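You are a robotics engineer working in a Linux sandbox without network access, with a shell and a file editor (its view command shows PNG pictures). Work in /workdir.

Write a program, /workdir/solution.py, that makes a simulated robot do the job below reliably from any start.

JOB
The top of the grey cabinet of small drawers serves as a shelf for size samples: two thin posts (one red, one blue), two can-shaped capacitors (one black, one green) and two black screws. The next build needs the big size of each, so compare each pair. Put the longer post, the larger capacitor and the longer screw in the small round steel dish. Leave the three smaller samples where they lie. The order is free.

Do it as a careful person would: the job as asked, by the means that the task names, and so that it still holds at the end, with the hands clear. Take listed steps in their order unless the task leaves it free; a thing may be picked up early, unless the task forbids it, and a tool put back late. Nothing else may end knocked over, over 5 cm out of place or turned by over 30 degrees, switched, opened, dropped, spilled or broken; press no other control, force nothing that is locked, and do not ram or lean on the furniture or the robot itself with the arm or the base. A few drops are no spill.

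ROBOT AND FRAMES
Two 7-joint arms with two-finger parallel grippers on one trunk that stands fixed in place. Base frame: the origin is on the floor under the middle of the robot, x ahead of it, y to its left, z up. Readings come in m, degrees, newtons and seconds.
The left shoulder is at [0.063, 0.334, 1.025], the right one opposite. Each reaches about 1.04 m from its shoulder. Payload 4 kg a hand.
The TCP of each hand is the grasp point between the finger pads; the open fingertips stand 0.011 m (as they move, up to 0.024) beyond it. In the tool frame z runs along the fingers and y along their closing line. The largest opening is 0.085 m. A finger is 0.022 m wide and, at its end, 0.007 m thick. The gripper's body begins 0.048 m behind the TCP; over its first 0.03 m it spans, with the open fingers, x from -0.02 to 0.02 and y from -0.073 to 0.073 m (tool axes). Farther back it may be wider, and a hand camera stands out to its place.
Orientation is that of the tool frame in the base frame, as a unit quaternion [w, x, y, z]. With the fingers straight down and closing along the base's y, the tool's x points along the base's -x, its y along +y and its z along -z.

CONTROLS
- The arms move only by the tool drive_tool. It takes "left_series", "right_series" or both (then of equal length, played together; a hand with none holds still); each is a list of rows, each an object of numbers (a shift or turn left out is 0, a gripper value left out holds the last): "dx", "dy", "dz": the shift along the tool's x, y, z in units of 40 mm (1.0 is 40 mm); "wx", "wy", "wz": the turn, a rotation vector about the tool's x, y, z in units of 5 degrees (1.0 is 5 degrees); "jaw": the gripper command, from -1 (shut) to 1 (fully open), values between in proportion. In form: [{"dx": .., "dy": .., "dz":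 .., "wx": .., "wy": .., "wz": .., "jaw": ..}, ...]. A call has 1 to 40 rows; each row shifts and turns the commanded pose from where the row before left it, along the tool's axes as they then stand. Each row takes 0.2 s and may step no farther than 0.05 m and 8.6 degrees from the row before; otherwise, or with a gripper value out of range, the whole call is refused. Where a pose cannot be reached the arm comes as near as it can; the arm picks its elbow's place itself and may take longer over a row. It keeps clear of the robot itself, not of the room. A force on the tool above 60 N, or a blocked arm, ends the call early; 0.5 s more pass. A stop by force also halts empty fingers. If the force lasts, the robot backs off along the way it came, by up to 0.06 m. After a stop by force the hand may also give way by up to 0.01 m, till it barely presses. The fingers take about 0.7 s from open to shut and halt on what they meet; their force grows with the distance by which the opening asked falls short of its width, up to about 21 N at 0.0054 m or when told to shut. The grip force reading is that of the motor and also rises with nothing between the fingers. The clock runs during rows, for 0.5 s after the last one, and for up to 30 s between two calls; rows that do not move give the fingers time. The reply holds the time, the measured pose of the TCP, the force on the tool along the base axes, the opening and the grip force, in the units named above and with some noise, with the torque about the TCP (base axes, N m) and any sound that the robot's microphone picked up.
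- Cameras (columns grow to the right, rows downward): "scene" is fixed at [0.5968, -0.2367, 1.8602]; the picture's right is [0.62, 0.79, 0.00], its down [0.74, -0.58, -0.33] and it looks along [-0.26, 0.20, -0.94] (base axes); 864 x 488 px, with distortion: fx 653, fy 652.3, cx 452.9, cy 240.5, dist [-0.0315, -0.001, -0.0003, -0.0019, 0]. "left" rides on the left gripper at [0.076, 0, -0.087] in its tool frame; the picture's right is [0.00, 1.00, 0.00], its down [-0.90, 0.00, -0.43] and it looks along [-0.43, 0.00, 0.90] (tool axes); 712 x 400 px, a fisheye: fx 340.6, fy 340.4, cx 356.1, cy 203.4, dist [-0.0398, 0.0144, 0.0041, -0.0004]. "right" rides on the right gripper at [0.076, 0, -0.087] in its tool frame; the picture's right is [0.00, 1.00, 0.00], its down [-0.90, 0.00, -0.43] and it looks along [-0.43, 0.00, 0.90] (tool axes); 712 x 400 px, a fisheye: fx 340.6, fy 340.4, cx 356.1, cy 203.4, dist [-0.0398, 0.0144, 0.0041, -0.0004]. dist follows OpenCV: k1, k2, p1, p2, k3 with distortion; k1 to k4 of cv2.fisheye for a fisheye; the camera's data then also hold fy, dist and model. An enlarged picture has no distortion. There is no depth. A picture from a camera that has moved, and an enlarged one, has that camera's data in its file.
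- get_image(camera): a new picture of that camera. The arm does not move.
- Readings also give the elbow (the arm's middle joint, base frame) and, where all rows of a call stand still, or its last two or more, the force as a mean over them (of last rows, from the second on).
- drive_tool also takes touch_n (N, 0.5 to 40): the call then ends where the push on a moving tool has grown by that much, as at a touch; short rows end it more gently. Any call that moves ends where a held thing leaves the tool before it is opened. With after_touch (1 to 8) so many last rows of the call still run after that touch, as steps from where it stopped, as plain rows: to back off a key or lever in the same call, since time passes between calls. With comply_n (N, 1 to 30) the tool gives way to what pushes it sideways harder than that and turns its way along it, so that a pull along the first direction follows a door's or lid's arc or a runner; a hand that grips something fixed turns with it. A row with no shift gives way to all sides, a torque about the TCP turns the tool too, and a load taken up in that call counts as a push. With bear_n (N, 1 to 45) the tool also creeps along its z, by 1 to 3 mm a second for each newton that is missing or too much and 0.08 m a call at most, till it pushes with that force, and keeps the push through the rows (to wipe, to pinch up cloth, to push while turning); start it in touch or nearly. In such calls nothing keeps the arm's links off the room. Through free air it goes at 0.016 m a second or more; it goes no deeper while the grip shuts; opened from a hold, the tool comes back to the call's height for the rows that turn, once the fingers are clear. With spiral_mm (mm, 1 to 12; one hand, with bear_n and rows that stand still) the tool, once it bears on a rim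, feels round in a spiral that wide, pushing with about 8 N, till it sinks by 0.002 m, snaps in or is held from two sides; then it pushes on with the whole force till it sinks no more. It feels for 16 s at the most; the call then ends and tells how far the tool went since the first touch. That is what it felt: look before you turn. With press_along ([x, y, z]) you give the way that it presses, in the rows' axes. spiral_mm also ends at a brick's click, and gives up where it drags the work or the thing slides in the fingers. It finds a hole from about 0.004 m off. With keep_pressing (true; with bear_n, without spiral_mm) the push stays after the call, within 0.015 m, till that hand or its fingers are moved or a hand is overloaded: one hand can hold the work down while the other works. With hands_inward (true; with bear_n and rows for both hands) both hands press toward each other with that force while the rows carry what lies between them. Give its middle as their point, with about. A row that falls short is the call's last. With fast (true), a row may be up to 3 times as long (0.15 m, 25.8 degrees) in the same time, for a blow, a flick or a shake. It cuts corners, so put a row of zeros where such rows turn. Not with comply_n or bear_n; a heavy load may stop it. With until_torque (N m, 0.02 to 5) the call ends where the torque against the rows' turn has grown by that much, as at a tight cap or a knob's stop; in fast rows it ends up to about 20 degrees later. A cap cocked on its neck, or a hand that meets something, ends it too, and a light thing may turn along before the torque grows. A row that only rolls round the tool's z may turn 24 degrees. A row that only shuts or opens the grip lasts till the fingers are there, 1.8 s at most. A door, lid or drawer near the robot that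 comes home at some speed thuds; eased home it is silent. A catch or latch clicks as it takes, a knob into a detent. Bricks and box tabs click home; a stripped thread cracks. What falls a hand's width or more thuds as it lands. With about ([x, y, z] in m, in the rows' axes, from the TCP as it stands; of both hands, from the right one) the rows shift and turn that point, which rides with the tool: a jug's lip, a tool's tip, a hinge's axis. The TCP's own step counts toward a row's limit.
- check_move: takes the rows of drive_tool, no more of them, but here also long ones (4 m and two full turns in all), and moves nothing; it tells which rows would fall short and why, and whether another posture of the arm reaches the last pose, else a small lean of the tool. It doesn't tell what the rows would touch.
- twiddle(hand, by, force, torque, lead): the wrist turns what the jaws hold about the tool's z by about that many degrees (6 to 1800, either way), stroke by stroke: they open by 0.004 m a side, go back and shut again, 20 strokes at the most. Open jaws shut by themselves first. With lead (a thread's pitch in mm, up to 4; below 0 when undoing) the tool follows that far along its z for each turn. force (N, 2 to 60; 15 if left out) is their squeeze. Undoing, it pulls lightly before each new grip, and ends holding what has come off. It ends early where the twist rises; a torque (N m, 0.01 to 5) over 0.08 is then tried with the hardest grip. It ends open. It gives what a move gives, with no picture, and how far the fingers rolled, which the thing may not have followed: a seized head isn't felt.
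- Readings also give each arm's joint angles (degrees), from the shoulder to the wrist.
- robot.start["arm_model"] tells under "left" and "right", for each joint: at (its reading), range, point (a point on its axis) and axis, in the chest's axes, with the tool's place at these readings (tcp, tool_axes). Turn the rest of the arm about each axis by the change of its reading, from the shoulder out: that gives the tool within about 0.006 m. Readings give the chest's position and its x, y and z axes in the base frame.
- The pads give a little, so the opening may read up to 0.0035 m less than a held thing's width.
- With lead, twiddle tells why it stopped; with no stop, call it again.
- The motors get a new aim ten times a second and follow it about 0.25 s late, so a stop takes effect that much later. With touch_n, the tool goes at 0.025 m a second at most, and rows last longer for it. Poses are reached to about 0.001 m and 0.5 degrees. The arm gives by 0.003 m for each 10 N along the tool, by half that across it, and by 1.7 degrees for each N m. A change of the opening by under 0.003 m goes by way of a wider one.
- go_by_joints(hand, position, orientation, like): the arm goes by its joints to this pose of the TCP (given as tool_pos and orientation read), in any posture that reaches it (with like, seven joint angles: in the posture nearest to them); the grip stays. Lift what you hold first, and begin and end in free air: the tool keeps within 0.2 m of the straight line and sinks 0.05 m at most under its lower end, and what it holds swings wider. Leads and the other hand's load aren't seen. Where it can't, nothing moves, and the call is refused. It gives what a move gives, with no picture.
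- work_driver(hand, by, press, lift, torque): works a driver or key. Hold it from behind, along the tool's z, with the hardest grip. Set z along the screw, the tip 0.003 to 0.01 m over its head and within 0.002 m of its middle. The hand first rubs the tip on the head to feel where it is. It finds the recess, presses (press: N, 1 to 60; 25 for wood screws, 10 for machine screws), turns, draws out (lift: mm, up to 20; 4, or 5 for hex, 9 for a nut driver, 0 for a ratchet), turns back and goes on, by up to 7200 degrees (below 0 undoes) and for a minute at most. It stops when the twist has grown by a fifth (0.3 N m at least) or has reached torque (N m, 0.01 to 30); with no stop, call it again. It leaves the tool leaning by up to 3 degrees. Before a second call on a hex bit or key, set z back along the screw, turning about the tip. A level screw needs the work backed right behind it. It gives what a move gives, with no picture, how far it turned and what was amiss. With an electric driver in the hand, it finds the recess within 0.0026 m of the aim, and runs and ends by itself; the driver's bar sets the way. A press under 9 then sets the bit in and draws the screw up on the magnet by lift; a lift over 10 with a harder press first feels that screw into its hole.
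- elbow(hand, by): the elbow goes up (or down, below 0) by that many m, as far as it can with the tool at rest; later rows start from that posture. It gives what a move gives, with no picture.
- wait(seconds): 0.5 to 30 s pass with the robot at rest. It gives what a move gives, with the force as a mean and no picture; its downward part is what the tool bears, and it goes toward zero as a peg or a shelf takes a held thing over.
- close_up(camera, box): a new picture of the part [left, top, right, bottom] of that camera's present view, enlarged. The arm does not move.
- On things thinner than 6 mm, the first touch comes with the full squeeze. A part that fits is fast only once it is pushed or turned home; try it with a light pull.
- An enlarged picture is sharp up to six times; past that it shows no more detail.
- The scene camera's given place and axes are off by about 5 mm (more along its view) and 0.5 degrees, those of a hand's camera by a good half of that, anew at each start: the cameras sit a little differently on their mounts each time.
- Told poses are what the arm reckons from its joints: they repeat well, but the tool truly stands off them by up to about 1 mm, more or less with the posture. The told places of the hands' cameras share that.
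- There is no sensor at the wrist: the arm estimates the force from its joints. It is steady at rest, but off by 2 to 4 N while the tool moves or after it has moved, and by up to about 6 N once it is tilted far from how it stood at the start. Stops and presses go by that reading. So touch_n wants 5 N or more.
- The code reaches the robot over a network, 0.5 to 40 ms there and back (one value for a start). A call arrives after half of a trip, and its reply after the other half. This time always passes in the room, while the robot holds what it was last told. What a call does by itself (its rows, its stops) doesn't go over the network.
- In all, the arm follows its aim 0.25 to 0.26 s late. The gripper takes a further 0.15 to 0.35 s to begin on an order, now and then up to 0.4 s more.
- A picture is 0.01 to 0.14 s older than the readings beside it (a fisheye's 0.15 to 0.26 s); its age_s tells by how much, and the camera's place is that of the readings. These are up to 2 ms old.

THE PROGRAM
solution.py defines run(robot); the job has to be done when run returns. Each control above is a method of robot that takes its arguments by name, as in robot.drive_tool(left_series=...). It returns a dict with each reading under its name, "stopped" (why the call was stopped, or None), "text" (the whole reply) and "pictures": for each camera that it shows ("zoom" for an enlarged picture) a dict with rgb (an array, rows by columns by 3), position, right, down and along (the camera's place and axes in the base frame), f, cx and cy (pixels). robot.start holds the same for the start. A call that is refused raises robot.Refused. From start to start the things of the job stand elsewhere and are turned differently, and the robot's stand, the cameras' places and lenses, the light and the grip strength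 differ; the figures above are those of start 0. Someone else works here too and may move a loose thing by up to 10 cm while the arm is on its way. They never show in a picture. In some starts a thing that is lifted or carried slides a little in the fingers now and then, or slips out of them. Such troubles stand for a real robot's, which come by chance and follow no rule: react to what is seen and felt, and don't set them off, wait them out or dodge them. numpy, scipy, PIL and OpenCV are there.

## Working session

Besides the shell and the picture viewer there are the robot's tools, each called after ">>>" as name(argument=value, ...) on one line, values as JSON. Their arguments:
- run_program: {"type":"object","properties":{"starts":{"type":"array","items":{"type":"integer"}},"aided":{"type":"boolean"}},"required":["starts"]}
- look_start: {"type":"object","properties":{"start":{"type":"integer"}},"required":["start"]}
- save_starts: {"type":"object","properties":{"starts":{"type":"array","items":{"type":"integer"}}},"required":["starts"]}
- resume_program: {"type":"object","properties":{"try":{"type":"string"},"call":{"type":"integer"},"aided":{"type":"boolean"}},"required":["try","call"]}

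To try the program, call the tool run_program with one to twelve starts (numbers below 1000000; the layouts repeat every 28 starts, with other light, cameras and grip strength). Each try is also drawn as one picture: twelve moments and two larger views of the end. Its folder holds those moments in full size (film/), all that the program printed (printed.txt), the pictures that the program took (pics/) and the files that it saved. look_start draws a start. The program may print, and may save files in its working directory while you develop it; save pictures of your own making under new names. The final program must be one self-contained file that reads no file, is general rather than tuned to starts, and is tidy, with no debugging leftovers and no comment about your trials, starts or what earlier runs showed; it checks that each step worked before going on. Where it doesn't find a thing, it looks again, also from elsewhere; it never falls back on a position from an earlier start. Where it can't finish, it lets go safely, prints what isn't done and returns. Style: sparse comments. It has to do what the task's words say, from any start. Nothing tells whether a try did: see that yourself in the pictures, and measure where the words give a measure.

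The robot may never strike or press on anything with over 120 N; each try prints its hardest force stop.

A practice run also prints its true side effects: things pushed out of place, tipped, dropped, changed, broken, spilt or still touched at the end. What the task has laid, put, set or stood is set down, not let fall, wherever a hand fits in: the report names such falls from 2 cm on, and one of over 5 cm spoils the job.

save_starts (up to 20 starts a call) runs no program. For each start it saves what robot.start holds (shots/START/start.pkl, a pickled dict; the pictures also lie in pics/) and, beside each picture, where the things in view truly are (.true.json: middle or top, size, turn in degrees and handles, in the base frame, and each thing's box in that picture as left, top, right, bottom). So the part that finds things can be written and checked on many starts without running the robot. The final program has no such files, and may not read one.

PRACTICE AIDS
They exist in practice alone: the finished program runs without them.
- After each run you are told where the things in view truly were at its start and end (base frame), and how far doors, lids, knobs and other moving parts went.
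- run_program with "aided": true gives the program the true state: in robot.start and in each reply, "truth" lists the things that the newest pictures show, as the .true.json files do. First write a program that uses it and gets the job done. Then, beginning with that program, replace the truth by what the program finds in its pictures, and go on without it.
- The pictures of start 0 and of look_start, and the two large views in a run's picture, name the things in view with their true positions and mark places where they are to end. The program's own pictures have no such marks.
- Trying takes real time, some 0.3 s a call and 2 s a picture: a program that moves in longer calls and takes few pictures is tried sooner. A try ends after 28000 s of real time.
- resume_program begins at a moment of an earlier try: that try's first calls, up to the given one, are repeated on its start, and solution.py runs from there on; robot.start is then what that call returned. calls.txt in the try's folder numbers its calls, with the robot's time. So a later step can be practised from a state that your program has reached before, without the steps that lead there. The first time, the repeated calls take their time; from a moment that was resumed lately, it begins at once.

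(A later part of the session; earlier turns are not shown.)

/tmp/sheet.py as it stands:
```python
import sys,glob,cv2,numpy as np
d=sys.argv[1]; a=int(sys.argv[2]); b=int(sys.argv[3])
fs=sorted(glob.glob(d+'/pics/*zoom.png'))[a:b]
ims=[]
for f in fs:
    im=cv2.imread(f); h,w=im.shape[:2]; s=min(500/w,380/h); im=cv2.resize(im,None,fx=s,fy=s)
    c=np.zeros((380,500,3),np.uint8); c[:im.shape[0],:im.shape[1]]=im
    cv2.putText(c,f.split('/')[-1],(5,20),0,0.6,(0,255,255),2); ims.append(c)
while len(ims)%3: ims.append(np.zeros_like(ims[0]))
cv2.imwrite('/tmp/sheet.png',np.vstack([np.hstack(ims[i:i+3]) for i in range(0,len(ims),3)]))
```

View /workdir/runs/026_start57/film.png

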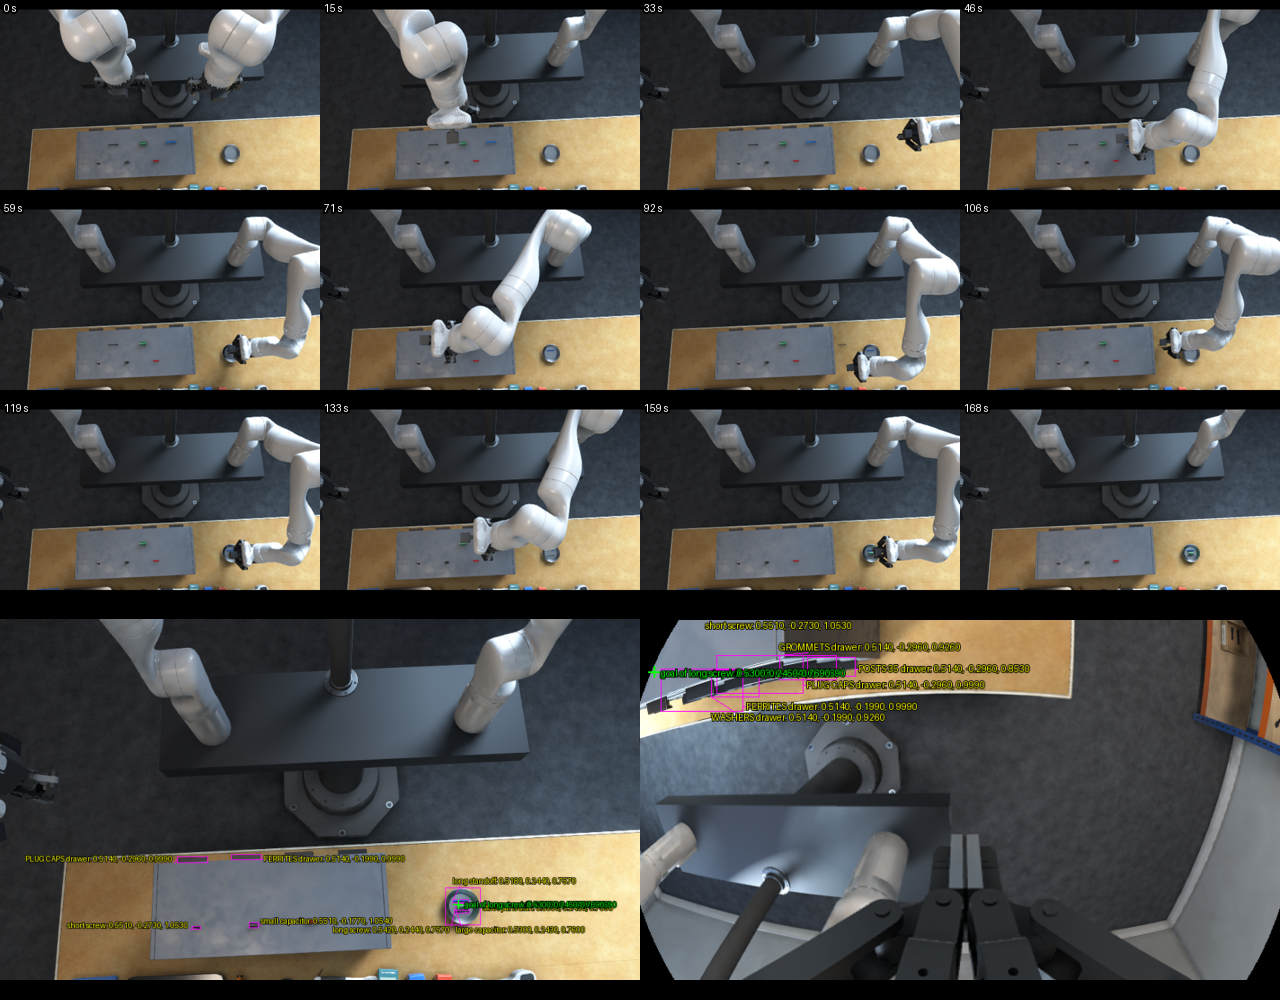

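>>> run_program(starts=[62,63,64,65,66,67,68,69,70,71])

```text
start 62: the program ran to its end; ended at 506 s after 310 calls; force stops 0; side effects: none; picture: runs/027_start62/film.png
truly, at the start (base frame, m): long standoff middle [0.491, -0.028, 1.053], turned -90.0 degrees; steel parts dish middle [0.552, 0.172, 0.759], turned -87.0 degrees; large capacitor middle [0.492, -0.121, 1.056], turned -90.0 degrees; long screw middle [0.491, -0.224, 1.053], turned -90.0 degrees; ferrite ring middle [0.46, -0.184, 0.983], turned -84.0 degrees; small capacitor middle [0.551, -0.177, 1.054], turned -90.0 degrees; FERRITES drawer middle [0.514, -0.199, 0.999], slid to 0.0 (shut 0.0, open 0.125); short standoff middle [0.551, -0.08, 1.053], turned -90.0 degrees; plug cover middle [0.46, -0.29, 0.985], turned -100.0 degrees; SKIDS drawer middle [0.514, -0.005, 0.999], slid to 0.0 (shut 0.0, open 0.125); SPACERS drawer middle [0.514, -0.102, 0.999], slid to 0.0 (shut 0.0, open 0.125); PLUG CAPS drawer middle [0.514, -0.296, 0.999], slid to 0.0 (shut 0.0, open 0.125); WASHERS drawer middle [0.514, -0.199, 0.926], slid to 0.0 (shut 0.0, open 0.125); CAPS 470 drawer middle [0.514, -0.005, 0.926], slid to 0.0 (shut 0.0, open 0.125); CAPS 1000 drawer middle [0.514, -0.102, 0.926], slid to 0.0 (shut 0.0, open 0.125); GROMMETS drawer middle [0.514, -0.296, 0.926], slid to 0.0 (shut 0.0, open 0.125)
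truly, at the end (base frame, m): long standoff middle [0.513, 0.156, 0.753], turned -91.0 degrees; steel parts dish middle [0.552, 0.172, 0.759], turned -87.0 degrees; large capacitor middle [0.554, 0.172, 0.76], turned -90.0 degrees; long screw middle [0.566, 0.172, 0.757], turned -87.0 degrees; plug cover middle [0.46, -0.29, 0.985], turned -100.0 degrees; PLUG CAPS drawer middle [0.514, -0.296, 0.999], slid to 0.0 (shut 0.0, open 0.125); short screw middle [0.551, -0.273, 1.053], turned -90.0 degrees; GROMMETS drawer middle [0.514, -0.296, 0.926], slid to 0.0 (shut 0.0, open 0.125); ferrite ring middle [0.46, -0.184, 0.983], turned -84.0 degrees; FERRITES drawer middle [0.514, -0.199, 0.999], slid to 0.0 (shut 0.0, open 0.125); small capacitor middle [0.551, -0.177, 1.054], turned -90.0 degrees; POSTS 35 drawer middle [0.514, -0.296, 0.853], slid to 0.0 (shut 0.0, open 0.125); WASHERS drawer middle [0.514, -0.199, 0.926], slid to 0.0 (shut 0.0, open 0.125)
truly, parts that move: FERRITES drawer slides from 0 (shut) to 125 (open) mm: 0 at the start, 0 to 0 on the way, 0 at the end; SKIDS drawer slides from 0 (shut) to 125 (open) mm: 0 at the start, 0 to 0 on the way, 0 at the end; SPACERS drawer slides from 0 (shut) to 125 (open) mm: 0 at the start, 0 to 0 on the way, 0 at the end; PLUG CAPS drawer slides from 0 (shut) to 125 (open) mm: 0 at the start, 0 to 0 on the way, 0 at the end; WASHERS drawer slides from 0 (shut) to 125 (open) mm: 0 at the start, 0 to 0 on the way, 0 at the end; CAPS 470 drawer slides from 0 (shut) to 125 (open) mm: 0 at the start, 0 to 0 on the way, 0 at the end; CAPS 1000 drawer slides from 0 (shut) to 125 (open) mm: 0 at the start, 0 to 0 on the way, 0 at the end; GROMMETS drawer slides from 0 (shut) to 125 (open) mm: 0 at the start, 0 to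 0 on the way, 0 at the end
post: blue 37 x 6 mm against red 21 x 5 mm
screw: black 32 x 3 mm against black 11 x 3 mm
capacitor: green 21 x 10 mm against black 15 x 7 mm
the post left the fingers
the post is not to be seen
the post is not to be seen
the post is not to be seen
not done: no bigger post seen in the dish

start 63: the program ran to its end; ended at 167 s after 102 calls; force stops 0; side effects: none; picture: runs/027_start63/film.png
truly, at the start (base frame, m): long standoff middle [0.441, 0.022, 1.053], turned -90.0 degrees; steel parts dish middle [0.498, 0.313, 0.759], turned 120.0 degrees; large capacitor middle [0.442, -0.071, 1.056], turned -90.0 degrees; long screw middle [0.441, -0.174, 1.053], turned -90.0 degrees; small capacitor middle [0.501, -0.127, 1.054], turned -90.0 degrees; short standoff middle [0.501, -0.03, 1.053], turned -90.0 degrees; SPACERS drawer middle [0.464, -0.052, 0.999], slid to 0.0 (shut 0.0, open 0.125); FERRITES drawer middle [0.464, -0.149, 0.999], slid to 0.0 (shut 0.0, open 0.125); landing skid middle [0.41, 0.054, 0.984], turned -91.0 degrees; SKIDS drawer middle [0.464, 0.045, 0.999], slid to 0.0 (shut 0.0, open 0.125); plug cover middle [0.41, -0.24, 0.985], turned -100.0 degrees; PLUG CAPS drawer middle [0.464, -0.246, 0.999], slid to 0.0 (shut 0.0, open 0.125); CAPS 1000 drawer middle [0.464, -0.052, 0.926], slid to 0.0 (shut 0.0, open 0.125); WASHERS drawer middle [0.464, -0.149, 0.926], slid to 0.0 (shut 0.0, open 0.125); CAPS 470 drawer middle [0.464, 0.045, 0.926], slid to 0.0 (shut 0.0, open 0.125); small parts cabinet middle [0.47, -0.1, 0.9], turned -90.0 degrees
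truly, at the end (base frame, m): long standoff middle [0.488, 0.312, 0.757], turned -91.0 degrees; steel parts dish middle [0.499, 0.313, 0.759], turned 120.0 degrees; large capacitor middle [0.5, 0.312, 0.76], turned -91.0 degrees; long screw middle [0.512, 0.312, 0.757], turned -89.0 degrees; PLUG CAPS drawer middle [0.464, -0.246, 0.999], slid to 0.0 (shut 0.0, open 0.125); short screw middle [0.501, -0.223, 1.053], turned -90.0 degrees; GROMMETS drawer middle [0.464, -0.246, 0.926], slid to 0.0 (shut 0.0, open 0.125); FERRITES drawer middle [0.464, -0.149, 0.999], slid to 0.0 (shut 0.0, open 0.125); small capacitor middle [0.501, -0.127, 1.054], turned -90.0 degrees; POSTS 35 drawer middle [0.464, -0.246, 0.853], slid to 0.0 (shut 0.0, open 0.125); WASHERS drawer middle [0.464, -0.149, 0.926], slid to 0.0 (shut 0.0, open 0.125)
truly, parts that move: SPACERS drawer slides from 0 (shut) to 125 (open) mm: 0 at the start, 0 to 0 on the way, 0 at the end; FERRITES drawer slides from 0 (shut) to 125 (open) mm: 0 at the start, 0 to 0 on the way, 0 at the end; SKIDS drawer slides from 0 (shut) to 125 (open) mm: 0 at the start, 0 to 0 on the way, 0 at the end; PLUG CAPS drawer slides from 0 (shut) to 125 (open) mm: 0 at the start, 0 to 0 on the way, 0 at the end; CAPS 1000 drawer slides from 0 (shut) to 125 (open) mm: 0 at the start, 0 to 0 on the way, 0 at the end; WASHERS drawer slides from 0 (shut) to 125 (open) mm: 0 at the start, 0 to 0 on the way, 0 at the end; CAPS 470 drawer slides from 0 (shut) to 125 (open) mm: 0 at the start, 0 to 0 on the way, 0 at the end; GROMMETS drawer slides from 0 (shut) to 125 (open) mm: 0 at the start, 0 to 0 on the way, 0 at the end
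post: blue 37 x 6 mm against red 20 x 4 mm
screw: black 32 x 3 mm against black 11 x 3 mm
capacitor: green 22 x 11 mm against black 14 x 7 mm
the post left the fingers
all three are in the dish

start 64: the program ran to its end; ended at 156 s after 94 calls; force stops 0; side effects: none; picture: runs/027_start64/film.png
truly, at the start (base frame, m): long standoff middle [0.491, -0.028, 1.053], turned -90.0 degrees; steel parts dish middle [0.491, 0.297, 0.759], turned -138.0 degrees; large capacitor middle [0.492, -0.121, 1.056], turned -90.0 degrees; long screw middle [0.491, -0.224, 1.053], turned -90.0 degrees; ferrite ring middle [0.46, -0.184, 0.983], turned -84.0 degrees; small capacitor middle [0.551, -0.177, 1.054], turned -90.0 degrees; short standoff middle [0.551, -0.08, 1.053], turned -90.0 degrees; FERRITES drawer middle [0.514, -0.199, 0.999], slid to 0.0 (shut 0.0, open 0.125); SPACERS drawer middle [0.514, -0.102, 0.999], slid to 0.0 (shut 0.0, open 0.125); plug cover middle [0.46, -0.29, 0.985], turned -100.0 degrees; landing skid middle [0.46, 0.004, 0.984], turned -91.0 degrees; PLUG CAPS drawer middle [0.514, -0.296, 0.999], slid to 0.0 (shut 0.0, open 0.125); SKIDS drawer middle [0.514, -0.005, 0.999], slid to 0.0 (shut 0.0, open 0.125); WASHERS drawer middle [0.514, -0.199, 0.926], slid to 0.0 (shut 0.0, open 0.125); CAPS 1000 drawer middle [0.514, -0.102, 0.926], slid to 0.0 (shut 0.0, open 0.125); small parts cabinet middle [0.52, -0.15, 0.9], turned -90.0 degrees
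truly, at the end (base frame, m): long standoff middle [0.482, 0.296, 0.757], turned -88.0 degrees; steel parts dish middle [0.492, 0.297, 0.759], turned -138.0 degrees; large capacitor middle [0.494, 0.295, 0.76], turned -89.0 degrees; long screw middle [0.506, 0.297, 0.757], turned -88.0 degrees; plug cover middle [0.46, -0.29, 0.985], turned -100.0 degrees; PLUG CAPS drawer middle [0.514, -0.296, 0.999], slid to 0.0 (shut 0.0, open 0.125); short screw middle [0.551, -0.273, 1.053], turned -90.0 degrees; GROMMETS drawer middle [0.514, -0.296, 0.926], slid to 0.0 (shut 0.0, open 0.125); ferrite ring middle [0.46, -0.184, 0.983], turned -84.0 degrees; FERRITES drawer middle [0.514, -0.199, 0.999], slid to 0.0 (shut 0.0, open 0.125); small capacitor middle [0.551, -0.177, 1.054], turned -90.0 degrees; POSTS 35 drawer middle [0.514, -0.296, 0.853], slid to 0.0 (shut 0.0, open 0.125); WASHERS drawer middle [0.514, -0.199, 0.926], slid to 0.0 (shut 0.0, open 0.125)
truly, parts that move: FERRITES drawer slides from 0 (shut) to 125 (open) mm: 0 at the start, 0 to 0 on the way, 0 at the end; SPACERS drawer slides from 0 (shut) to 125 (open) mm: 0 at the start, 0 to 0 on the way, 0 at the end; PLUG CAPS drawer slides from 0 (shut) to 125 (open) mm: 0 at the start, 0 to 0 on the way, 0 at the end; SKIDS drawer slides from 0 (shut) to 125 (open) mm: 0 at the start, 0 to 0 on the way, 0 at the end; WASHERS drawer slides from 0 (shut) to 125 (open) mm: 0 at the start, 0 to 0 on the way, 0 at the end; CAPS 1000 drawer slides from 0 (shut) to 125 (open) mm: 0 at the start, 0 to 0 on the way, 0 at the end; CAPS 470 drawer slides from 0 (shut) to 125 (open) mm: 0 at the start, 0 to 0 on the way, 0 at the end; GROMMETS drawer slides from 0 (shut) to 125 (open) mm: 0 at the start, 0 to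 0 on the way, 0 at the end
post: blue 37 x 6 mm against red 21 x 5 mm
screw: black 32 x 3 mm against black 11 x 3 mm
capacitor: green 22 x 11 mm against black 15 x 7 mm
all three are in the dish

start 65: the program ran to its end; ended at 482 s after 273 calls; force stops 0; side effects: none; picture: runs/027_start65/film.png
truly, at the start (base frame, m): long standoff middle [0.541, -0.028, 1.053], turned -90.0 degrees; steel parts dish middle [0.532, 0.138, 0.759], turned -110.0 degrees; large capacitor middle [0.542, -0.121, 1.056], turned -90.0 degrees; long screw middle [0.541, -0.224, 1.053], turned -90.0 degrees; ferrite ring middle [0.51, -0.184, 0.983], turned -84.0 degrees; small capacitor middle [0.601, -0.177, 1.054], turned -90.0 degrees; FERRITES drawer middle [0.564, -0.199, 0.999], slid to 0.0 (shut 0.0, open 0.125); short standoff middle [0.601, -0.08, 1.053], turned -90.0 degrees; SPACERS drawer middle [0.564, -0.102, 0.999], slid to 0.0 (shut 0.0, open 0.125); plug cover middle [0.51, -0.29, 0.985], turned -100.0 degrees; landing skid middle [0.536, 0.013, 0.984], turned -86.0 degrees; plug cover middle [0.536, -0.288, 0.985], turned -80.0 degrees; SKIDS drawer middle [0.564, -0.005, 0.999], slid to 0.0 (shut 0.0, open 0.125); PLUG CAPS drawer middle [0.564, -0.296, 0.999], slid to 0.0 (shut 0.0, open 0.125); WASHERS drawer middle [0.564, -0.199, 0.926], slid to 0.0 (shut 0.0, open 0.125); CAPS 1000 drawer middle [0.564, -0.102, 0.926], slid to 0.0 (shut 0.0, open 0.125)
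truly, at the end (base frame, m): long standoff middle [0.485, -0.02, 0.753], turned -87.0 degrees; steel parts dish middle [0.535, 0.138, 0.759], turned -109.0 degrees; large capacitor middle [0.537, 0.136, 0.76], turned -90.0 degrees; long screw middle [0.549, 0.138, 0.757], turned -89.0 degrees; plug cover middle [0.51, -0.29, 0.985], turned -100.0 degrees; PLUG CAPS drawer middle [0.564, -0.296, 0.999], slid to 0.0 (shut 0.0, open 0.125); GROMMETS drawer middle [0.564, -0.296, 0.926], slid to 0.0 (shut 0.0, open 0.125); ferrite ring middle [0.51, -0.184, 0.983], turned -84.0 degrees; FERRITES drawer middle [0.564, -0.199, 0.999], slid to 0.0 (shut 0.0, open 0.125); small capacitor middle [0.601, -0.177, 1.054], turned -90.0 degrees; POSTS 35 drawer middle [0.564, -0.296, 0.853], slid to 0.0 (shut 0.0, open 0.125); WASHERS drawer middle [0.564, -0.199, 0.926], slid to 0.0 (shut 0.0, open 0.125)
truly, parts that move: FERRITES drawer slides from 0 (shut) to 125 (open) mm: 0 at the start, 0 to 0 on the way, 0 at the end; SPACERS drawer slides from 0 (shut) to 125 (open) mm: 0 at the start, 0 to 0 on the way, 0 at the end; SKIDS drawer slides from 0 (shut) to 125 (open) mm: 0 at the start, 0 to 0 on the way, 0 at the end; PLUG CAPS drawer slides from 0 (shut) to 125 (open) mm: 0 at the start, 0 to 0 on the way, 0 at the end; WASHERS drawer slides from 0 (shut) to 125 (open) mm: 0 at the start, 0 to 0 on the way, 0 at the end; CAPS 1000 drawer slides from 0 (shut) to 125 (open) mm: 0 at the start, 0 to 0 on the way, 0 at the end; GROMMETS drawer slides from 0 (shut) to 125 (open) mm: 0 at the start, 0 to 0 on the way, 0 at the end; POSTS 35 drawer slides from 0 (shut) to 125 (open) mm: 0 at the start, 0 to 0 on the way, 0 at the end
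post: blue 37 x 6 mm against red 21 x 4 mm
screw: black 32 x 3 mm against black 11 x 3 mm
capacitor: green 22 x 11 mm against black 15 x 7 mm
the post is not to be seen
the screw left the fingers
the post is not to be seen
the post is not to be seen
not done: no bigger post seen in the dish

start 66: the program ran to its end; ended at 202 s after 126 calls; force stops 0; side effects: none; picture: runs/027_start66/film.png
truly, at the start (base frame, m): long standoff middle [0.441, -0.028, 1.053], turned -90.0 degrees; steel parts dish middle [0.489, 0.226, 0.759], turned 164.0 degrees; large capacitor middle [0.442, -0.121, 1.056], turned -90.0 degrees; long screw middle [0.441, -0.224, 1.053], turned -90.0 degrees; small capacitor middle [0.501, -0.177, 1.054], turned -90.0 degrees; short standoff middle [0.501, -0.08, 1.053], turned -90.0 degrees; FERRITES drawer middle [0.464, -0.199, 0.999], slid to 0.0 (shut 0.0, open 0.125); SPACERS drawer middle [0.464, -0.102, 0.999], slid to 0.0 (shut 0.0, open 0.125); short screw middle [0.501, -0.273, 1.053], turned -90.0 degrees; landing skid middle [0.41, 0.004, 0.984], turned -91.0 degrees; SKIDS drawer middle [0.464, -0.005, 0.999], slid to 0.0 (shut 0.0, open 0.125); plug cover middle [0.41, -0.29, 0.985], turned -100.0 degrees; PLUG CAPS drawer middle [0.464, -0.296, 0.999], slid to 0.0 (shut 0.0, open 0.125); WASHERS drawer middle [0.464, -0.199, 0.926], slid to 0.0 (shut 0.0, open 0.125); CAPS 1000 drawer middle [0.464, -0.102, 0.926], slid to 0.0 (shut 0.0, open 0.125); CAPS 470 drawer middle [0.464, -0.005, 0.926], slid to 0.0 (shut 0.0, open 0.125)
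truly, at the end (base frame, m): long standoff middle [0.478, 0.225, 0.757], turned -90.0 degrees; steel parts dish middle [0.489, 0.226, 0.759], turned 164.0 degrees; large capacitor middle [0.49, 0.225, 0.76], turned -90.0 degrees; long screw middle [0.502, 0.224, 0.757], turned -89.0 degrees; PLUG CAPS drawer middle [0.464, -0.296, 0.999], slid to 0.0 (shut 0.0, open 0.125); short screw middle [0.501, -0.273, 1.053], turned -90.0 degrees; GROMMETS drawer middle [0.464, -0.296, 0.926], slid to 0.0 (shut 0.0, open 0.125); FERRITES drawer middle [0.464, -0.199, 0.999], slid to 0.0 (shut 0.0, open 0.125); small capacitor middle [0.501, -0.177, 1.054], turned -90.0 degrees; POSTS 35 drawer middle [0.464, -0.296, 0.853], slid to 0.0 (shut 0.0, open 0.125); WASHERS drawer middle [0.464, -0.199, 0.926], slid to 0.0 (shut 0.0, open 0.125); SPACERS drawer middle [0.464, -0.102, 0.999], slid to 0.0 (shut 0.0, open 0.125); POSTS 20 drawer middle [0.464, -0.199, 0.853], slid to 0.0 (shut 0.0, open 0.125); small parts cabinet middle [0.47, -0.15, 0.9], turned -90.0 degrees
truly, parts that move: FERRITES drawer slides from 0 (shut) to 125 (open) mm: 0 at the start, 0 to 0 on the way, 0 at the end; SPACERS drawer slides from 0 (shut) to 125 (open) mm: 0 at the start, 0 to 0 on the way, 0 at the end; SKIDS drawer slides from 0 (shut) to 125 (open) mm: 0 at the start, 0 to 0 on the way, 0 at the end; PLUG CAPS drawer slides from 0 (shut) to 125 (open) mm: 0 at the start, 0 to 0 on the way, 0 at the end; WASHERS drawer slides from 0 (shut) to 125 (open) mm: 0 at the start, 0 to 0 on the way, 0 at the end; CAPS 1000 drawer slides from 0 (shut) to 125 (open) mm: 0 at the start, 0 to 0 on the way, 0 at the end; CAPS 470 drawer slides from 0 (shut) to 125 (open) mm: 0 at the start, 0 to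 0 on the way, 0 at the end; GROMMETS drawer slides from 0 (shut) to 125 (open) mm: 0 at the start, 0 to 0 on the way, 0 at the end
post: blue 37 x 6 mm against red 21 x 5 mm
screw: black 32 x 4 mm against black 11 x 3 mm
capacitor: green 21 x 10 mm against black 16 x 8 mm
the post left the fingers
the screw left the fingers
all three are in the dish

start 67: the program ran to its end; ended at 254 s after 164 calls; force stops 0; side effects: none; picture: runs/027_start67/film.png
truly, at the start (base frame, m): long standoff middle [0.491, -0.078, 1.053], turned -90.0 degrees; steel parts dish middle [0.546, 0.281, 0.759], turned -80.0 degrees; large capacitor middle [0.492, -0.171, 1.056], turned -90.0 degrees; long screw middle [0.491, -0.274, 1.053], turned -90.0 degrees; short standoff middle [0.551, -0.13, 1.053], turned -90.0 degrees; small capacitor middle [0.551, -0.227, 1.054], turned -90.0 degrees; landing skid middle [0.46, -0.046, 0.984], turned -91.0 degrees; SPACERS drawer middle [0.514, -0.152, 0.999], slid to 0.0 (shut 0.0, open 0.125); SKIDS drawer middle [0.514, -0.055, 0.999], slid to 0.0 (shut 0.0, open 0.125); FERRITES drawer middle [0.514, -0.249, 0.999], slid to 0.0 (shut 0.0, open 0.125); short screw middle [0.551, -0.323, 1.053], turned -90.0 degrees; plug cover middle [0.46, -0.34, 0.985], turned -100.0 degrees; PLUG CAPS drawer middle [0.514, -0.346, 0.999], slid to 0.0 (shut 0.0, open 0.125); CAPS 1000 drawer middle [0.514, -0.152, 0.926], slid to 0.0 (shut 0.0, open 0.125); CAPS 470 drawer middle [0.514, -0.055, 0.926], slid to 0.0 (shut 0.0, open 0.125); WASHERS drawer middle [0.514, -0.249, 0.926], slid to 0.0 (shut 0.0, open 0.125)
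truly, at the end (base frame, m): long standoff middle [0.534, 0.275, 0.757], turned -89.0 degrees; steel parts dish middle [0.547, 0.28, 0.759], turned -79.0 degrees; large capacitor middle [0.549, 0.277, 0.76], turned -91.0 degrees; long screw middle [0.56, 0.277, 0.757], turned -91.0 degrees; plug cover middle [0.46, -0.34, 0.985], turned -100.0 degrees; PLUG CAPS drawer middle [0.514, -0.346, 0.999], slid to 0.0 (shut 0.0, open 0.125); short screw middle [0.551, -0.323, 1.053], turned -90.0 degrees; GROMMETS drawer middle [0.514, -0.346, 0.926], slid to 0.0 (shut 0.0, open 0.125); FERRITES drawer middle [0.514, -0.249, 0.999], slid to 0.0 (shut 0.0, open 0.125); small capacitor middle [0.551, -0.227, 1.054], turned -90.0 degrees; WASHERS drawer middle [0.514, -0.249, 0.926], slid to 0.0 (shut 0.0, open 0.125); POSTS 35 drawer middle [0.514, -0.346, 0.853], slid to 0.0 (shut 0.0, open 0.125); SPACERS drawer middle [0.514, -0.152, 0.999], slid to 0.0 (shut 0.0, open 0.125); short standoff middle [0.551, -0.13, 1.053], turned -90.0 degrees; POSTS 20 drawer middle [0.514, -0.249, 0.853], slid to 0.0 (shut 0.0, open 0.125); small parts cabinet middle [0.52, -0.2, 0.9], turned -90.0 degrees
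truly, parts that move: SPACERS drawer slides from 0 (shut) to 125 (open) mm: 0 at the start, 0 to 0 on the way, 0 at the end; SKIDS drawer slides from 0 (shut) to 125 (open) mm: 0 at the start, 0 to 0 on the way, 0 at the end; FERRITES drawer slides from 0 (shut) to 125 (open) mm: 0 at the start, 0 to 0 on the way, 0 at the end; PLUG CAPS drawer slides from 0 (shut) to 125 (open) mm: 0 at the start, 0 to 0 on the way, 0 at the end; CAPS 1000 drawer slides from 0 (shut) to 125 (open) mm: 0 at the start, 0 to 0 on the way, 0 at the end; CAPS 470 drawer slides from 0 (shut) to 125 (open) mm: 0 at the start, 0 to 0 on the way, 0 at the end; WASHERS drawer slides from 0 (shut) to 125 (open) mm: 0 at the start, 0 to 0 on the way, 0 at the end; GROMMETS drawer slides from 0 (shut) to 125 (open) mm: 0 at the start, 0 to 0 on the way, 0 at the end
post: blue 37 x 6 mm against red 20 x 4 mm
screw: black 32 x 3 mm against black 11 x 3 mm
capacitor: green 21 x 10 mm against black 14 x 7 mm
the screw left the fingers
the screw left the fingers
the capacitor left the fingers
all three are in the dish

start 68: the program ran to its end; ended at 168 s after 99 calls; force stops 0; side effects: none; picture: runs/027_start68/film.png
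truly, at the start (base frame, m): long standoff middle [0.541, -0.078, 1.053], turned -90.0 degrees; steel parts dish middle [0.476, 0.229, 0.759], turned -117.0 degrees; large capacitor middle [0.542, -0.171, 1.056], turned -90.0 degrees; long screw middle [0.541, -0.274, 1.053], turned -90.0 degrees; ferrite ring middle [0.51, -0.234, 0.983], turned -84.0 degrees; small capacitor middle [0.601, -0.227, 1.054], turned -90.0 degrees; SPACERS drawer middle [0.564, -0.151, 0.999], slid to 0.0 (shut 0.0, open 0.125); FERRITES drawer middle [0.564, -0.248, 0.999], slid to 0.0 (shut 0.0, open 0.125); short standoff middle [0.601, -0.13, 1.053], turned -90.0 degrees; plug cover middle [0.51, -0.34, 0.985], turned -100.0 degrees; plug cover middle [0.536, -0.338, 0.985], turned -80.0 degrees; SKIDS drawer middle [0.564, -0.054, 0.999], slid to 0.0 (shut 0.0, open 0.125); PLUG CAPS drawer middle [0.564, -0.345, 0.999], slid to 0.0 (shut 0.0, open 0.125); CAPS 1000 drawer middle [0.564, -0.151, 0.926], slid to 0.0 (shut 0.0, open 0.125); WASHERS drawer middle [0.564, -0.248, 0.926], slid to 0.0 (shut 0.0, open 0.125); CAPS 470 drawer middle [0.564, -0.054, 0.926], slid to 0.0 (shut 0.0, open 0.125)
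truly, at the end (base frame, m): long standoff middle [0.464, 0.228, 0.757], turned -90.0 degrees; steel parts dish middle [0.476, 0.229, 0.759], turned -117.0 degrees; large capacitor middle [0.477, 0.228, 0.76], turned -90.0 degrees; long screw middle [0.489, 0.231, 0.757], turned -89.0 degrees; plug cover middle [0.51, -0.34, 0.985], turned -100.0 degrees; PLUG CAPS drawer middle [0.564, -0.346, 0.999], slid to 0.0 (shut 0.0, open 0.125); ferrite ring middle [0.51, -0.234, 0.983], turned -84.0 degrees; GROMMETS drawer middle [0.564, -0.346, 0.926], slid to 0.0 (shut 0.0, open 0.125); FERRITES drawer middle [0.564, -0.249, 0.999], slid to 0.0 (shut 0.0, open 0.125); small capacitor middle [0.601, -0.227, 1.054], turned -90.0 degrees; WASHERS drawer middle [0.564, -0.249, 0.926], slid to 0.0 (shut 0.0, open 0.125); POSTS 35 drawer middle [0.564, -0.346, 0.853], slid to 0.0 (shut 0.0, open 0.125); SPACERS drawer middle [0.564, -0.152, 0.999], slid to 0.0 (shut 0.0, open 0.125); short standoff middle [0.601, -0.13, 1.053], turned -90.0 degrees
truly, parts that move: SPACERS drawer slides from 0 (shut) to 125 (open) mm: 0 at the start, 0 to 0 on the way, 0 at the end; FERRITES drawer slides from 0 (shut) to 125 (open) mm: 0 at the start, 0 to 0 on the way, 0 at the end; SKIDS drawer slides from 0 (shut) to 125 (open) mm: 0 at the start, 0 to 0 on the way, 0 at the end; PLUG CAPS drawer slides from 0 (shut) to 125 (open) mm: 0 at the start, 0 to 0 on the way, 0 at the end; CAPS 1000 drawer slides from 0 (shut) to 125 (open) mm: 0 at the start, 0 to 0 on the way, 0 at the end; WASHERS drawer slides from 0 (shut) to 125 (open) mm: 0 at the start, 0 to 0 on the way, 0 at the end; CAPS 470 drawer slides from 0 (shut) to 125 (open) mm: 0 at the start, 0 to 0 on the way, 0 at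 the end; GROMMETS drawer slides from 0 (shut) to 125 (open) mm: 0 at the start, 0 to 0 on the way, 0 at the end
post: blue 37 x 6 mm against red 21 x 5 mm
screw: black 32 x 3 mm against black 11 x 3 mm
capacitor: green 22 x 11 mm against black 14 x 7 mm
all three are in the dish

start 69: the program ran to its end; ended at 144 s after 85 calls; force stops 0; side effects: none; picture: runs/027_start69/film.png
truly, at the start (base frame, m): long standoff middle [0.441, -0.078, 1.053], turned -90.0 degrees; steel parts dish middle [0.46, 0.253, 0.759], turned 140.0 degrees; large capacitor middle [0.442, -0.171, 1.056], turned -90.0 degrees; long screw middle [0.441, -0.274, 1.053], turned -90.0 degrees; short standoff middle [0.501, -0.13, 1.053], turned -90.0 degrees; small capacitor middle [0.501, -0.227, 1.054], turned -90.0 degrees; SPACERS drawer middle [0.464, -0.152, 0.999], slid to 0.0 (shut 0.0, open 0.125); FERRITES drawer middle [0.464, -0.249, 0.999], slid to 0.0 (shut 0.0, open 0.125); SKIDS drawer middle [0.464, -0.055, 0.999], slid to 0.0 (shut 0.0, open 0.125); plug cover middle [0.41, -0.34, 0.985], turned -100.0 degrees; PLUG CAPS drawer middle [0.464, -0.346, 0.999], slid to 0.0 (shut 0.0, open 0.125); CAPS 1000 drawer middle [0.464, -0.152, 0.926], slid to 0.0 (shut 0.0, open 0.125); WASHERS drawer middle [0.464, -0.249, 0.926], slid to 0.0 (shut 0.0, open 0.125); CAPS 470 drawer middle [0.464, -0.055, 0.926], slid to 0.0 (shut 0.0, open 0.125); small parts cabinet middle [0.47, -0.2, 0.9], turned -90.0 degrees; GROMMETS drawer middle [0.464, -0.346, 0.926], slid to 0.0 (shut 0.0, open 0.125)
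truly, at the end (base frame, m): long standoff middle [0.447, 0.253, 0.757], turned -90.0 degrees; steel parts dish middle [0.46, 0.253, 0.759], turned 140.0 degrees; large capacitor middle [0.46, 0.252, 0.76], turned -90.0 degrees; long screw middle [0.473, 0.253, 0.757], turned -89.0 degrees; PLUG CAPS drawer middle [0.464, -0.346, 0.999], slid to 0.0 (shut 0.0, open 0.125); short screw middle [0.501, -0.323, 1.053], turned -90.0 degrees; GROMMETS drawer middle [0.464, -0.346, 0.926], slid to 0.0 (shut 0.0, open 0.125); FERRITES drawer middle [0.464, -0.249, 0.999], slid to 0.0 (shut 0.0, open 0.125); small capacitor middle [0.501, -0.227, 1.054], turned -90.0 degrees; WASHERS drawer middle [0.464, -0.249, 0.926], slid to 0.0 (shut 0.0, open 0.125); POSTS 35 drawer middle [0.464, -0.346, 0.853], slid to 0.0 (shut 0.0, open 0.125); SPACERS drawer middle [0.464, -0.152, 0.999], slid to 0.0 (shut 0.0, open 0.125); short standoff middle [0.501, -0.13, 1.053], turned -90.0 degrees; small parts cabinet middle [0.47, -0.2, 0.9], turned -90.0 degrees; POSTS 20 drawer middle [0.464, -0.249, 0.853], slid to 0.0 (shut 0.0, open 0.125); CAPS 1000 drawer middle [0.464, -0.152, 0.926], slid to 0.0 (shut 0.0, open 0.125)
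truly, parts that move: SPACERS drawer slides from 0 (shut) to 125 (open) mm: 0 at the start, 0 to 0 on the way, 0 at the end; FERRITES drawer slides from 0 (shut) to 125 (open) mm: 0 at the start, 0 to 0 on the way, 0 at the end; SKIDS drawer slides from 0 (shut) to 125 (open) mm: 0 at the start, 0 to 0 on the way, 0 at the end; PLUG CAPS drawer slides from 0 (shut) to 125 (open) mm: 0 at the start, 0 to 0 on the way, 0 at the end; CAPS 1000 drawer slides from 0 (shut) to 125 (open) mm: 0 at the start, 0 to 0 on the way, 0 at the end; WASHERS drawer slides from 0 (shut) to 125 (open) mm: 0 at the start, 0 to 0 on the way, 0 at the end; CAPS 470 drawer slides from 0 (shut) to 125 (open) mm: 0 at the start, 0 to 0 on the way, 0 at the end; GROMMETS drawer slides from 0 (shut) to 125 (open) mm: 0 at the start, 0 to 0 on the way, 0 at the end
post: blue 38 x 6 mm against red 21 x 5 mm
screw: black 32 x 4 mm against black 12 x 3 mm
capacitor: green 22 x 10 mm against black 16 x 8 mm
all three are in the dish

start 70: the program ran to its end; ended at 141 s after 85 calls; force stops 0; side effects: none; picture: runs/027_start70/film.png
truly, at the start (base frame, m): long standoff middle [0.491, 0.022, 1.053], turned -90.0 degrees; steel parts dish middle [0.465, 0.211, 0.759], turned -36.0 degrees; large capacitor middle [0.492, -0.071, 1.056], turned -90.0 degrees; long screw middle [0.491, -0.174, 1.053], turned -90.0 degrees; SKIDS drawer middle [0.514, 0.045, 0.999], slid to 0.0 (shut 0.0, open 0.125); small capacitor middle [0.551, -0.127, 1.054], turned -90.0 degrees; ferrite ring middle [0.46, -0.134, 0.983], turned -84.0 degrees; short standoff middle [0.551, -0.03, 1.053], turned -90.0 degrees; plug cover middle [0.46, -0.24, 0.985], turned -100.0 degrees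; FERRITES drawer middle [0.514, -0.149, 0.999], slid to 0.0 (shut 0.0, open 0.125); PLUG CAPS drawer middle [0.514, -0.246, 0.999], slid to 0.0 (shut 0.0, open 0.125); SPACERS drawer middle [0.514, -0.052, 0.999], slid to 0.0 (shut 0.0, open 0.125); CAPS 470 drawer middle [0.514, 0.045, 0.926], slid to 0.0 (shut 0.0, open 0.125); WASHERS drawer middle [0.514, -0.149, 0.926], slid to 0.0 (shut 0.0, open 0.125); GROMMETS drawer middle [0.514, -0.246, 0.926], slid to 0.0 (shut 0.0, open 0.125); CAPS 1000 drawer middle [0.514, -0.052, 0.926], slid to 0.0 (shut 0.0, open 0.125)
truly, at the end (base frame, m): long standoff middle [0.454, 0.212, 0.757], turned -89.0 degrees; steel parts dish middle [0.466, 0.211, 0.759], turned -36.0 degrees; large capacitor middle [0.466, 0.21, 0.76], turned -88.0 degrees; long screw middle [0.478, 0.212, 0.757], turned -88.0 degrees; plug cover middle [0.46, -0.24, 0.985], turned -100.0 degrees; PLUG CAPS drawer middle [0.514, -0.246, 0.999], slid to 0.0 (shut 0.0, open 0.125); short screw middle [0.551, -0.223, 1.053], turned -90.0 degrees; GROMMETS drawer middle [0.514, -0.246, 0.926], slid to 0.0 (shut 0.0, open 0.125); FERRITES drawer middle [0.514, -0.149, 0.999], slid to 0.0 (shut 0.0, open 0.125); ferrite ring middle [0.46, -0.134, 0.983], turned -84.0 degrees; small capacitor middle [0.551, -0.127, 1.054], turned -90.0 degrees; POSTS 35 drawer middle [0.514, -0.246, 0.853], slid to 0.0 (shut 0.0, open 0.125)
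truly, parts that move: SKIDS drawer slides from 0 (shut) to 125 (open) mm: 0 at the start, 0 to 0 on the way, 0 at the end; FERRITES drawer slides from 0 (shut) to 125 (open) mm: 0 at the start, 0 to 0 on the way, 0 at the end; PLUG CAPS drawer slides from 0 (shut) to 125 (open) mm: 0 at the start, 0 to 0 on the way, 0 at the end; SPACERS drawer slides from 0 (shut) to 125 (open) mm: 0 at the start, 0 to 0 on the way, 0 at the end; CAPS 470 drawer slides from 0 (shut) to 125 (open) mm: 0 at the start, 0 to 0 on the way, 0 at the end; WASHERS drawer slides from 0 (shut) to 125 (open) mm: 0 at the start, 0 to 0 on the way, 0 at the end; GROMMETS drawer slides from 0 (shut) to 125 (open) mm: 0 at the start, 0 to 0 on the way, 0 at the end; CAPS 1000 drawer slides from 0 (shut) to 125 (open) mm: 0 at the start, 0 to 0 on the way, 0 at the end
post: blue 37 x 6 mm against red 21 x 5 mm
screw: black 32 x 3 mm against black 11 x 3 mm
capacitor: green 22 x 11 mm against black 14 x 7 mm
all three are in the dish

start 71: the program ran to its end; ended at 156 s after 95 calls; force stops 0; side effects: none; picture: runs/027_start71/film.png
truly, at the start (base frame, m): long standoff middle [0.541, -0.028, 1.053], turned -90.0 degrees; steel parts dish middle [0.473, 0.339, 0.759], turned -158.0 degrees; large capacitor middle [0.542, -0.121, 1.056], turned -90.0 degrees; long screw middle [0.541, -0.224, 1.053], turned -90.0 degrees; ferrite ring middle [0.51, -0.184, 0.983], turned -84.0 degrees; landing skid middle [0.536, 0.013, 0.984], turned -86.0 degrees; plug cover middle [0.51, -0.29, 0.985], turned -100.0 degrees; small capacitor middle [0.601, -0.177, 1.054], turned -90.0 degrees; FERRITES drawer middle [0.564, -0.199, 0.999], slid to 0.0 (shut 0.0, open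 0.125); SKIDS drawer middle [0.564, -0.005, 0.999], slid to 0.0 (shut 0.0, open 0.125); plug cover middle [0.536, -0.288, 0.985], turned -80.0 degrees; SPACERS drawer middle [0.564, -0.102, 0.999], slid to 0.0 (shut 0.0, open 0.125); short standoff middle [0.601, -0.08, 1.053], turned -90.0 degrees; PLUG CAPS drawer middle [0.564, -0.296, 0.999], slid to 0.0 (shut 0.0, open 0.125); WASHERS drawer middle [0.564, -0.199, 0.926], slid to 0.0 (shut 0.0, open 0.125); CAPS 470 drawer middle [0.564, -0.005, 0.926], slid to 0.0 (shut 0.0, open 0.125)
truly, at the end (base frame, m): long standoff middle [0.461, 0.338, 0.757], turned -90.0 degrees; steel parts dish middle [0.473, 0.339, 0.759], turned -158.0 degrees; large capacitor middle [0.474, 0.338, 0.76], turned -90.0 degrees; long screw middle [0.488, 0.342, 0.757], turned -90.0 degrees; plug cover middle [0.51, -0.29, 0.985], turned -100.0 degrees; PLUG CAPS drawer middle [0.564, -0.296, 0.999], slid to 0.0 (shut 0.0, open 0.125); GROMMETS drawer middle [0.564, -0.296, 0.926], slid to 0.0 (shut 0.0, open 0.125); ferrite ring middle [0.51, -0.184, 0.983], turned -84.0 degrees; FERRITES drawer middle [0.564, -0.199, 0.999], slid to 0.0 (shut 0.0, open 0.125); small capacitor middle [0.601, -0.177, 1.054], turned -90.0 degrees; POSTS 35 drawer middle [0.564, -0.296, 0.853], slid to 0.0 (shut 0.0, open 0.125); WASHERS drawer middle [0.564, -0.199, 0.926], slid to 0.0 (shut 0.0, open 0.125)
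truly, parts that move: FERRITES drawer slides from 0 (shut) to 125 (open) mm: 0 at the start, 0 to 0 on the way, 0 at the end; SKIDS drawer slides from 0 (shut) to 125 (open) mm: 0 at the start, 0 to 0 on the way, 0 at the end; SPACERS drawer slides from 0 (shut) to 125 (open) mm: 0 at the start, 0 to 0 on the way, 0 at the end; PLUG CAPS drawer slides from 0 (shut) to 125 (open) mm: 0 at the start, 0 to 0 on the way, 0 at the end; WASHERS drawer slides from 0 (shut) to 125 (open) mm: 0 at the start, 0 to 0 on the way, 0 at the end; CAPS 470 drawer slides from 0 (shut) to 125 (open) mm: 0 at the start, 0 to 0 on the way, 0 at the end; CAPS 1000 drawer slides from 0 (shut) to 125 (open) mm: 0 at the start, 0 to 0 on the way, 0 at the end; GROMMETS drawer slides from 0 (shut) to 125 (open) mm: 0 at the start, 0 to 0 on the way, 0 at the end
post: blue 38 x 6 mm against red 21 x 5 mm
screw: black 33 x 3 mm against black 12 x 3 mm
capacitor: green 22 x 11 mm against black 14 x 7 mm
the post left the fingers
all three are in the dish
```

```bash
cd /workdir
head -60 runs/027_start62/calls.txt | tr '\n' ';'; echo; python3 /tmp/sheet.py runs/027_start62 7 19
```

```text
1 9.0 s drive_tool;2 16.5 s drive_tool;3 16.6 s close_up;4 16.6 s close_up;5 18.6 s drive_tool;6 18.6 s close_up;7 21.9 s drive_tool;8 22.0 s close_up;9 27.1 s drive_tool;10 31.9 s drive_tool;11 31.9 s close_up;12 32.0 s close_up;13 34.3 s drive_tool;14 34.3 s close_up;15 38.4 s drive_tool;16 38.4 s close_up;17 41.3 s drive_tool;18 41.3 s close_up;19 43.1 s drive_tool;20 45.7 s drive_tool;21 45.7 s close_up;22 47.1 s drive_tool;23 48.0 s drive_tool;24 49.7 s drive_tool;25 53.7 s drive_tool;26 55.9 s drive_tool;27 57.9 s drive_tool;28 57.9 s close_up;29 58.0 s close_up;30 59.8 s drive_tool;31 59.8 s close_up;32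 59.9 s close_up;33 61.7 s drive_tool;34 61.7 s close_up;35 61.7 s close_up;36 64.6 s drive_tool;37 64.6 s close_up;38 67.6 s drive_tool;39 67.6 s close_up;40 71.2 s drive_tool;41 71.2 s close_up;42 71.2 s close_up;43 73.3 s drive_tool;44 73.3 s close_up;45 73.4 s close_up;46 77.5 s drive_tool;47 77.5 s close_up;48 80.6 s drive_tool;49 80.6 s close_up;50 84.3 s drive_tool;51 84.4 s close_up;52 89.4 s drive_tool;53 89.4 s close_up;54 92.3 s drive_tool;55 92.3 s close_up;56 97.7 s drive_tool;57 97.7 s close_up;58 101.4 s drive_tool;59 101.4 s close_up;60 105.0 s drive_tool;
```

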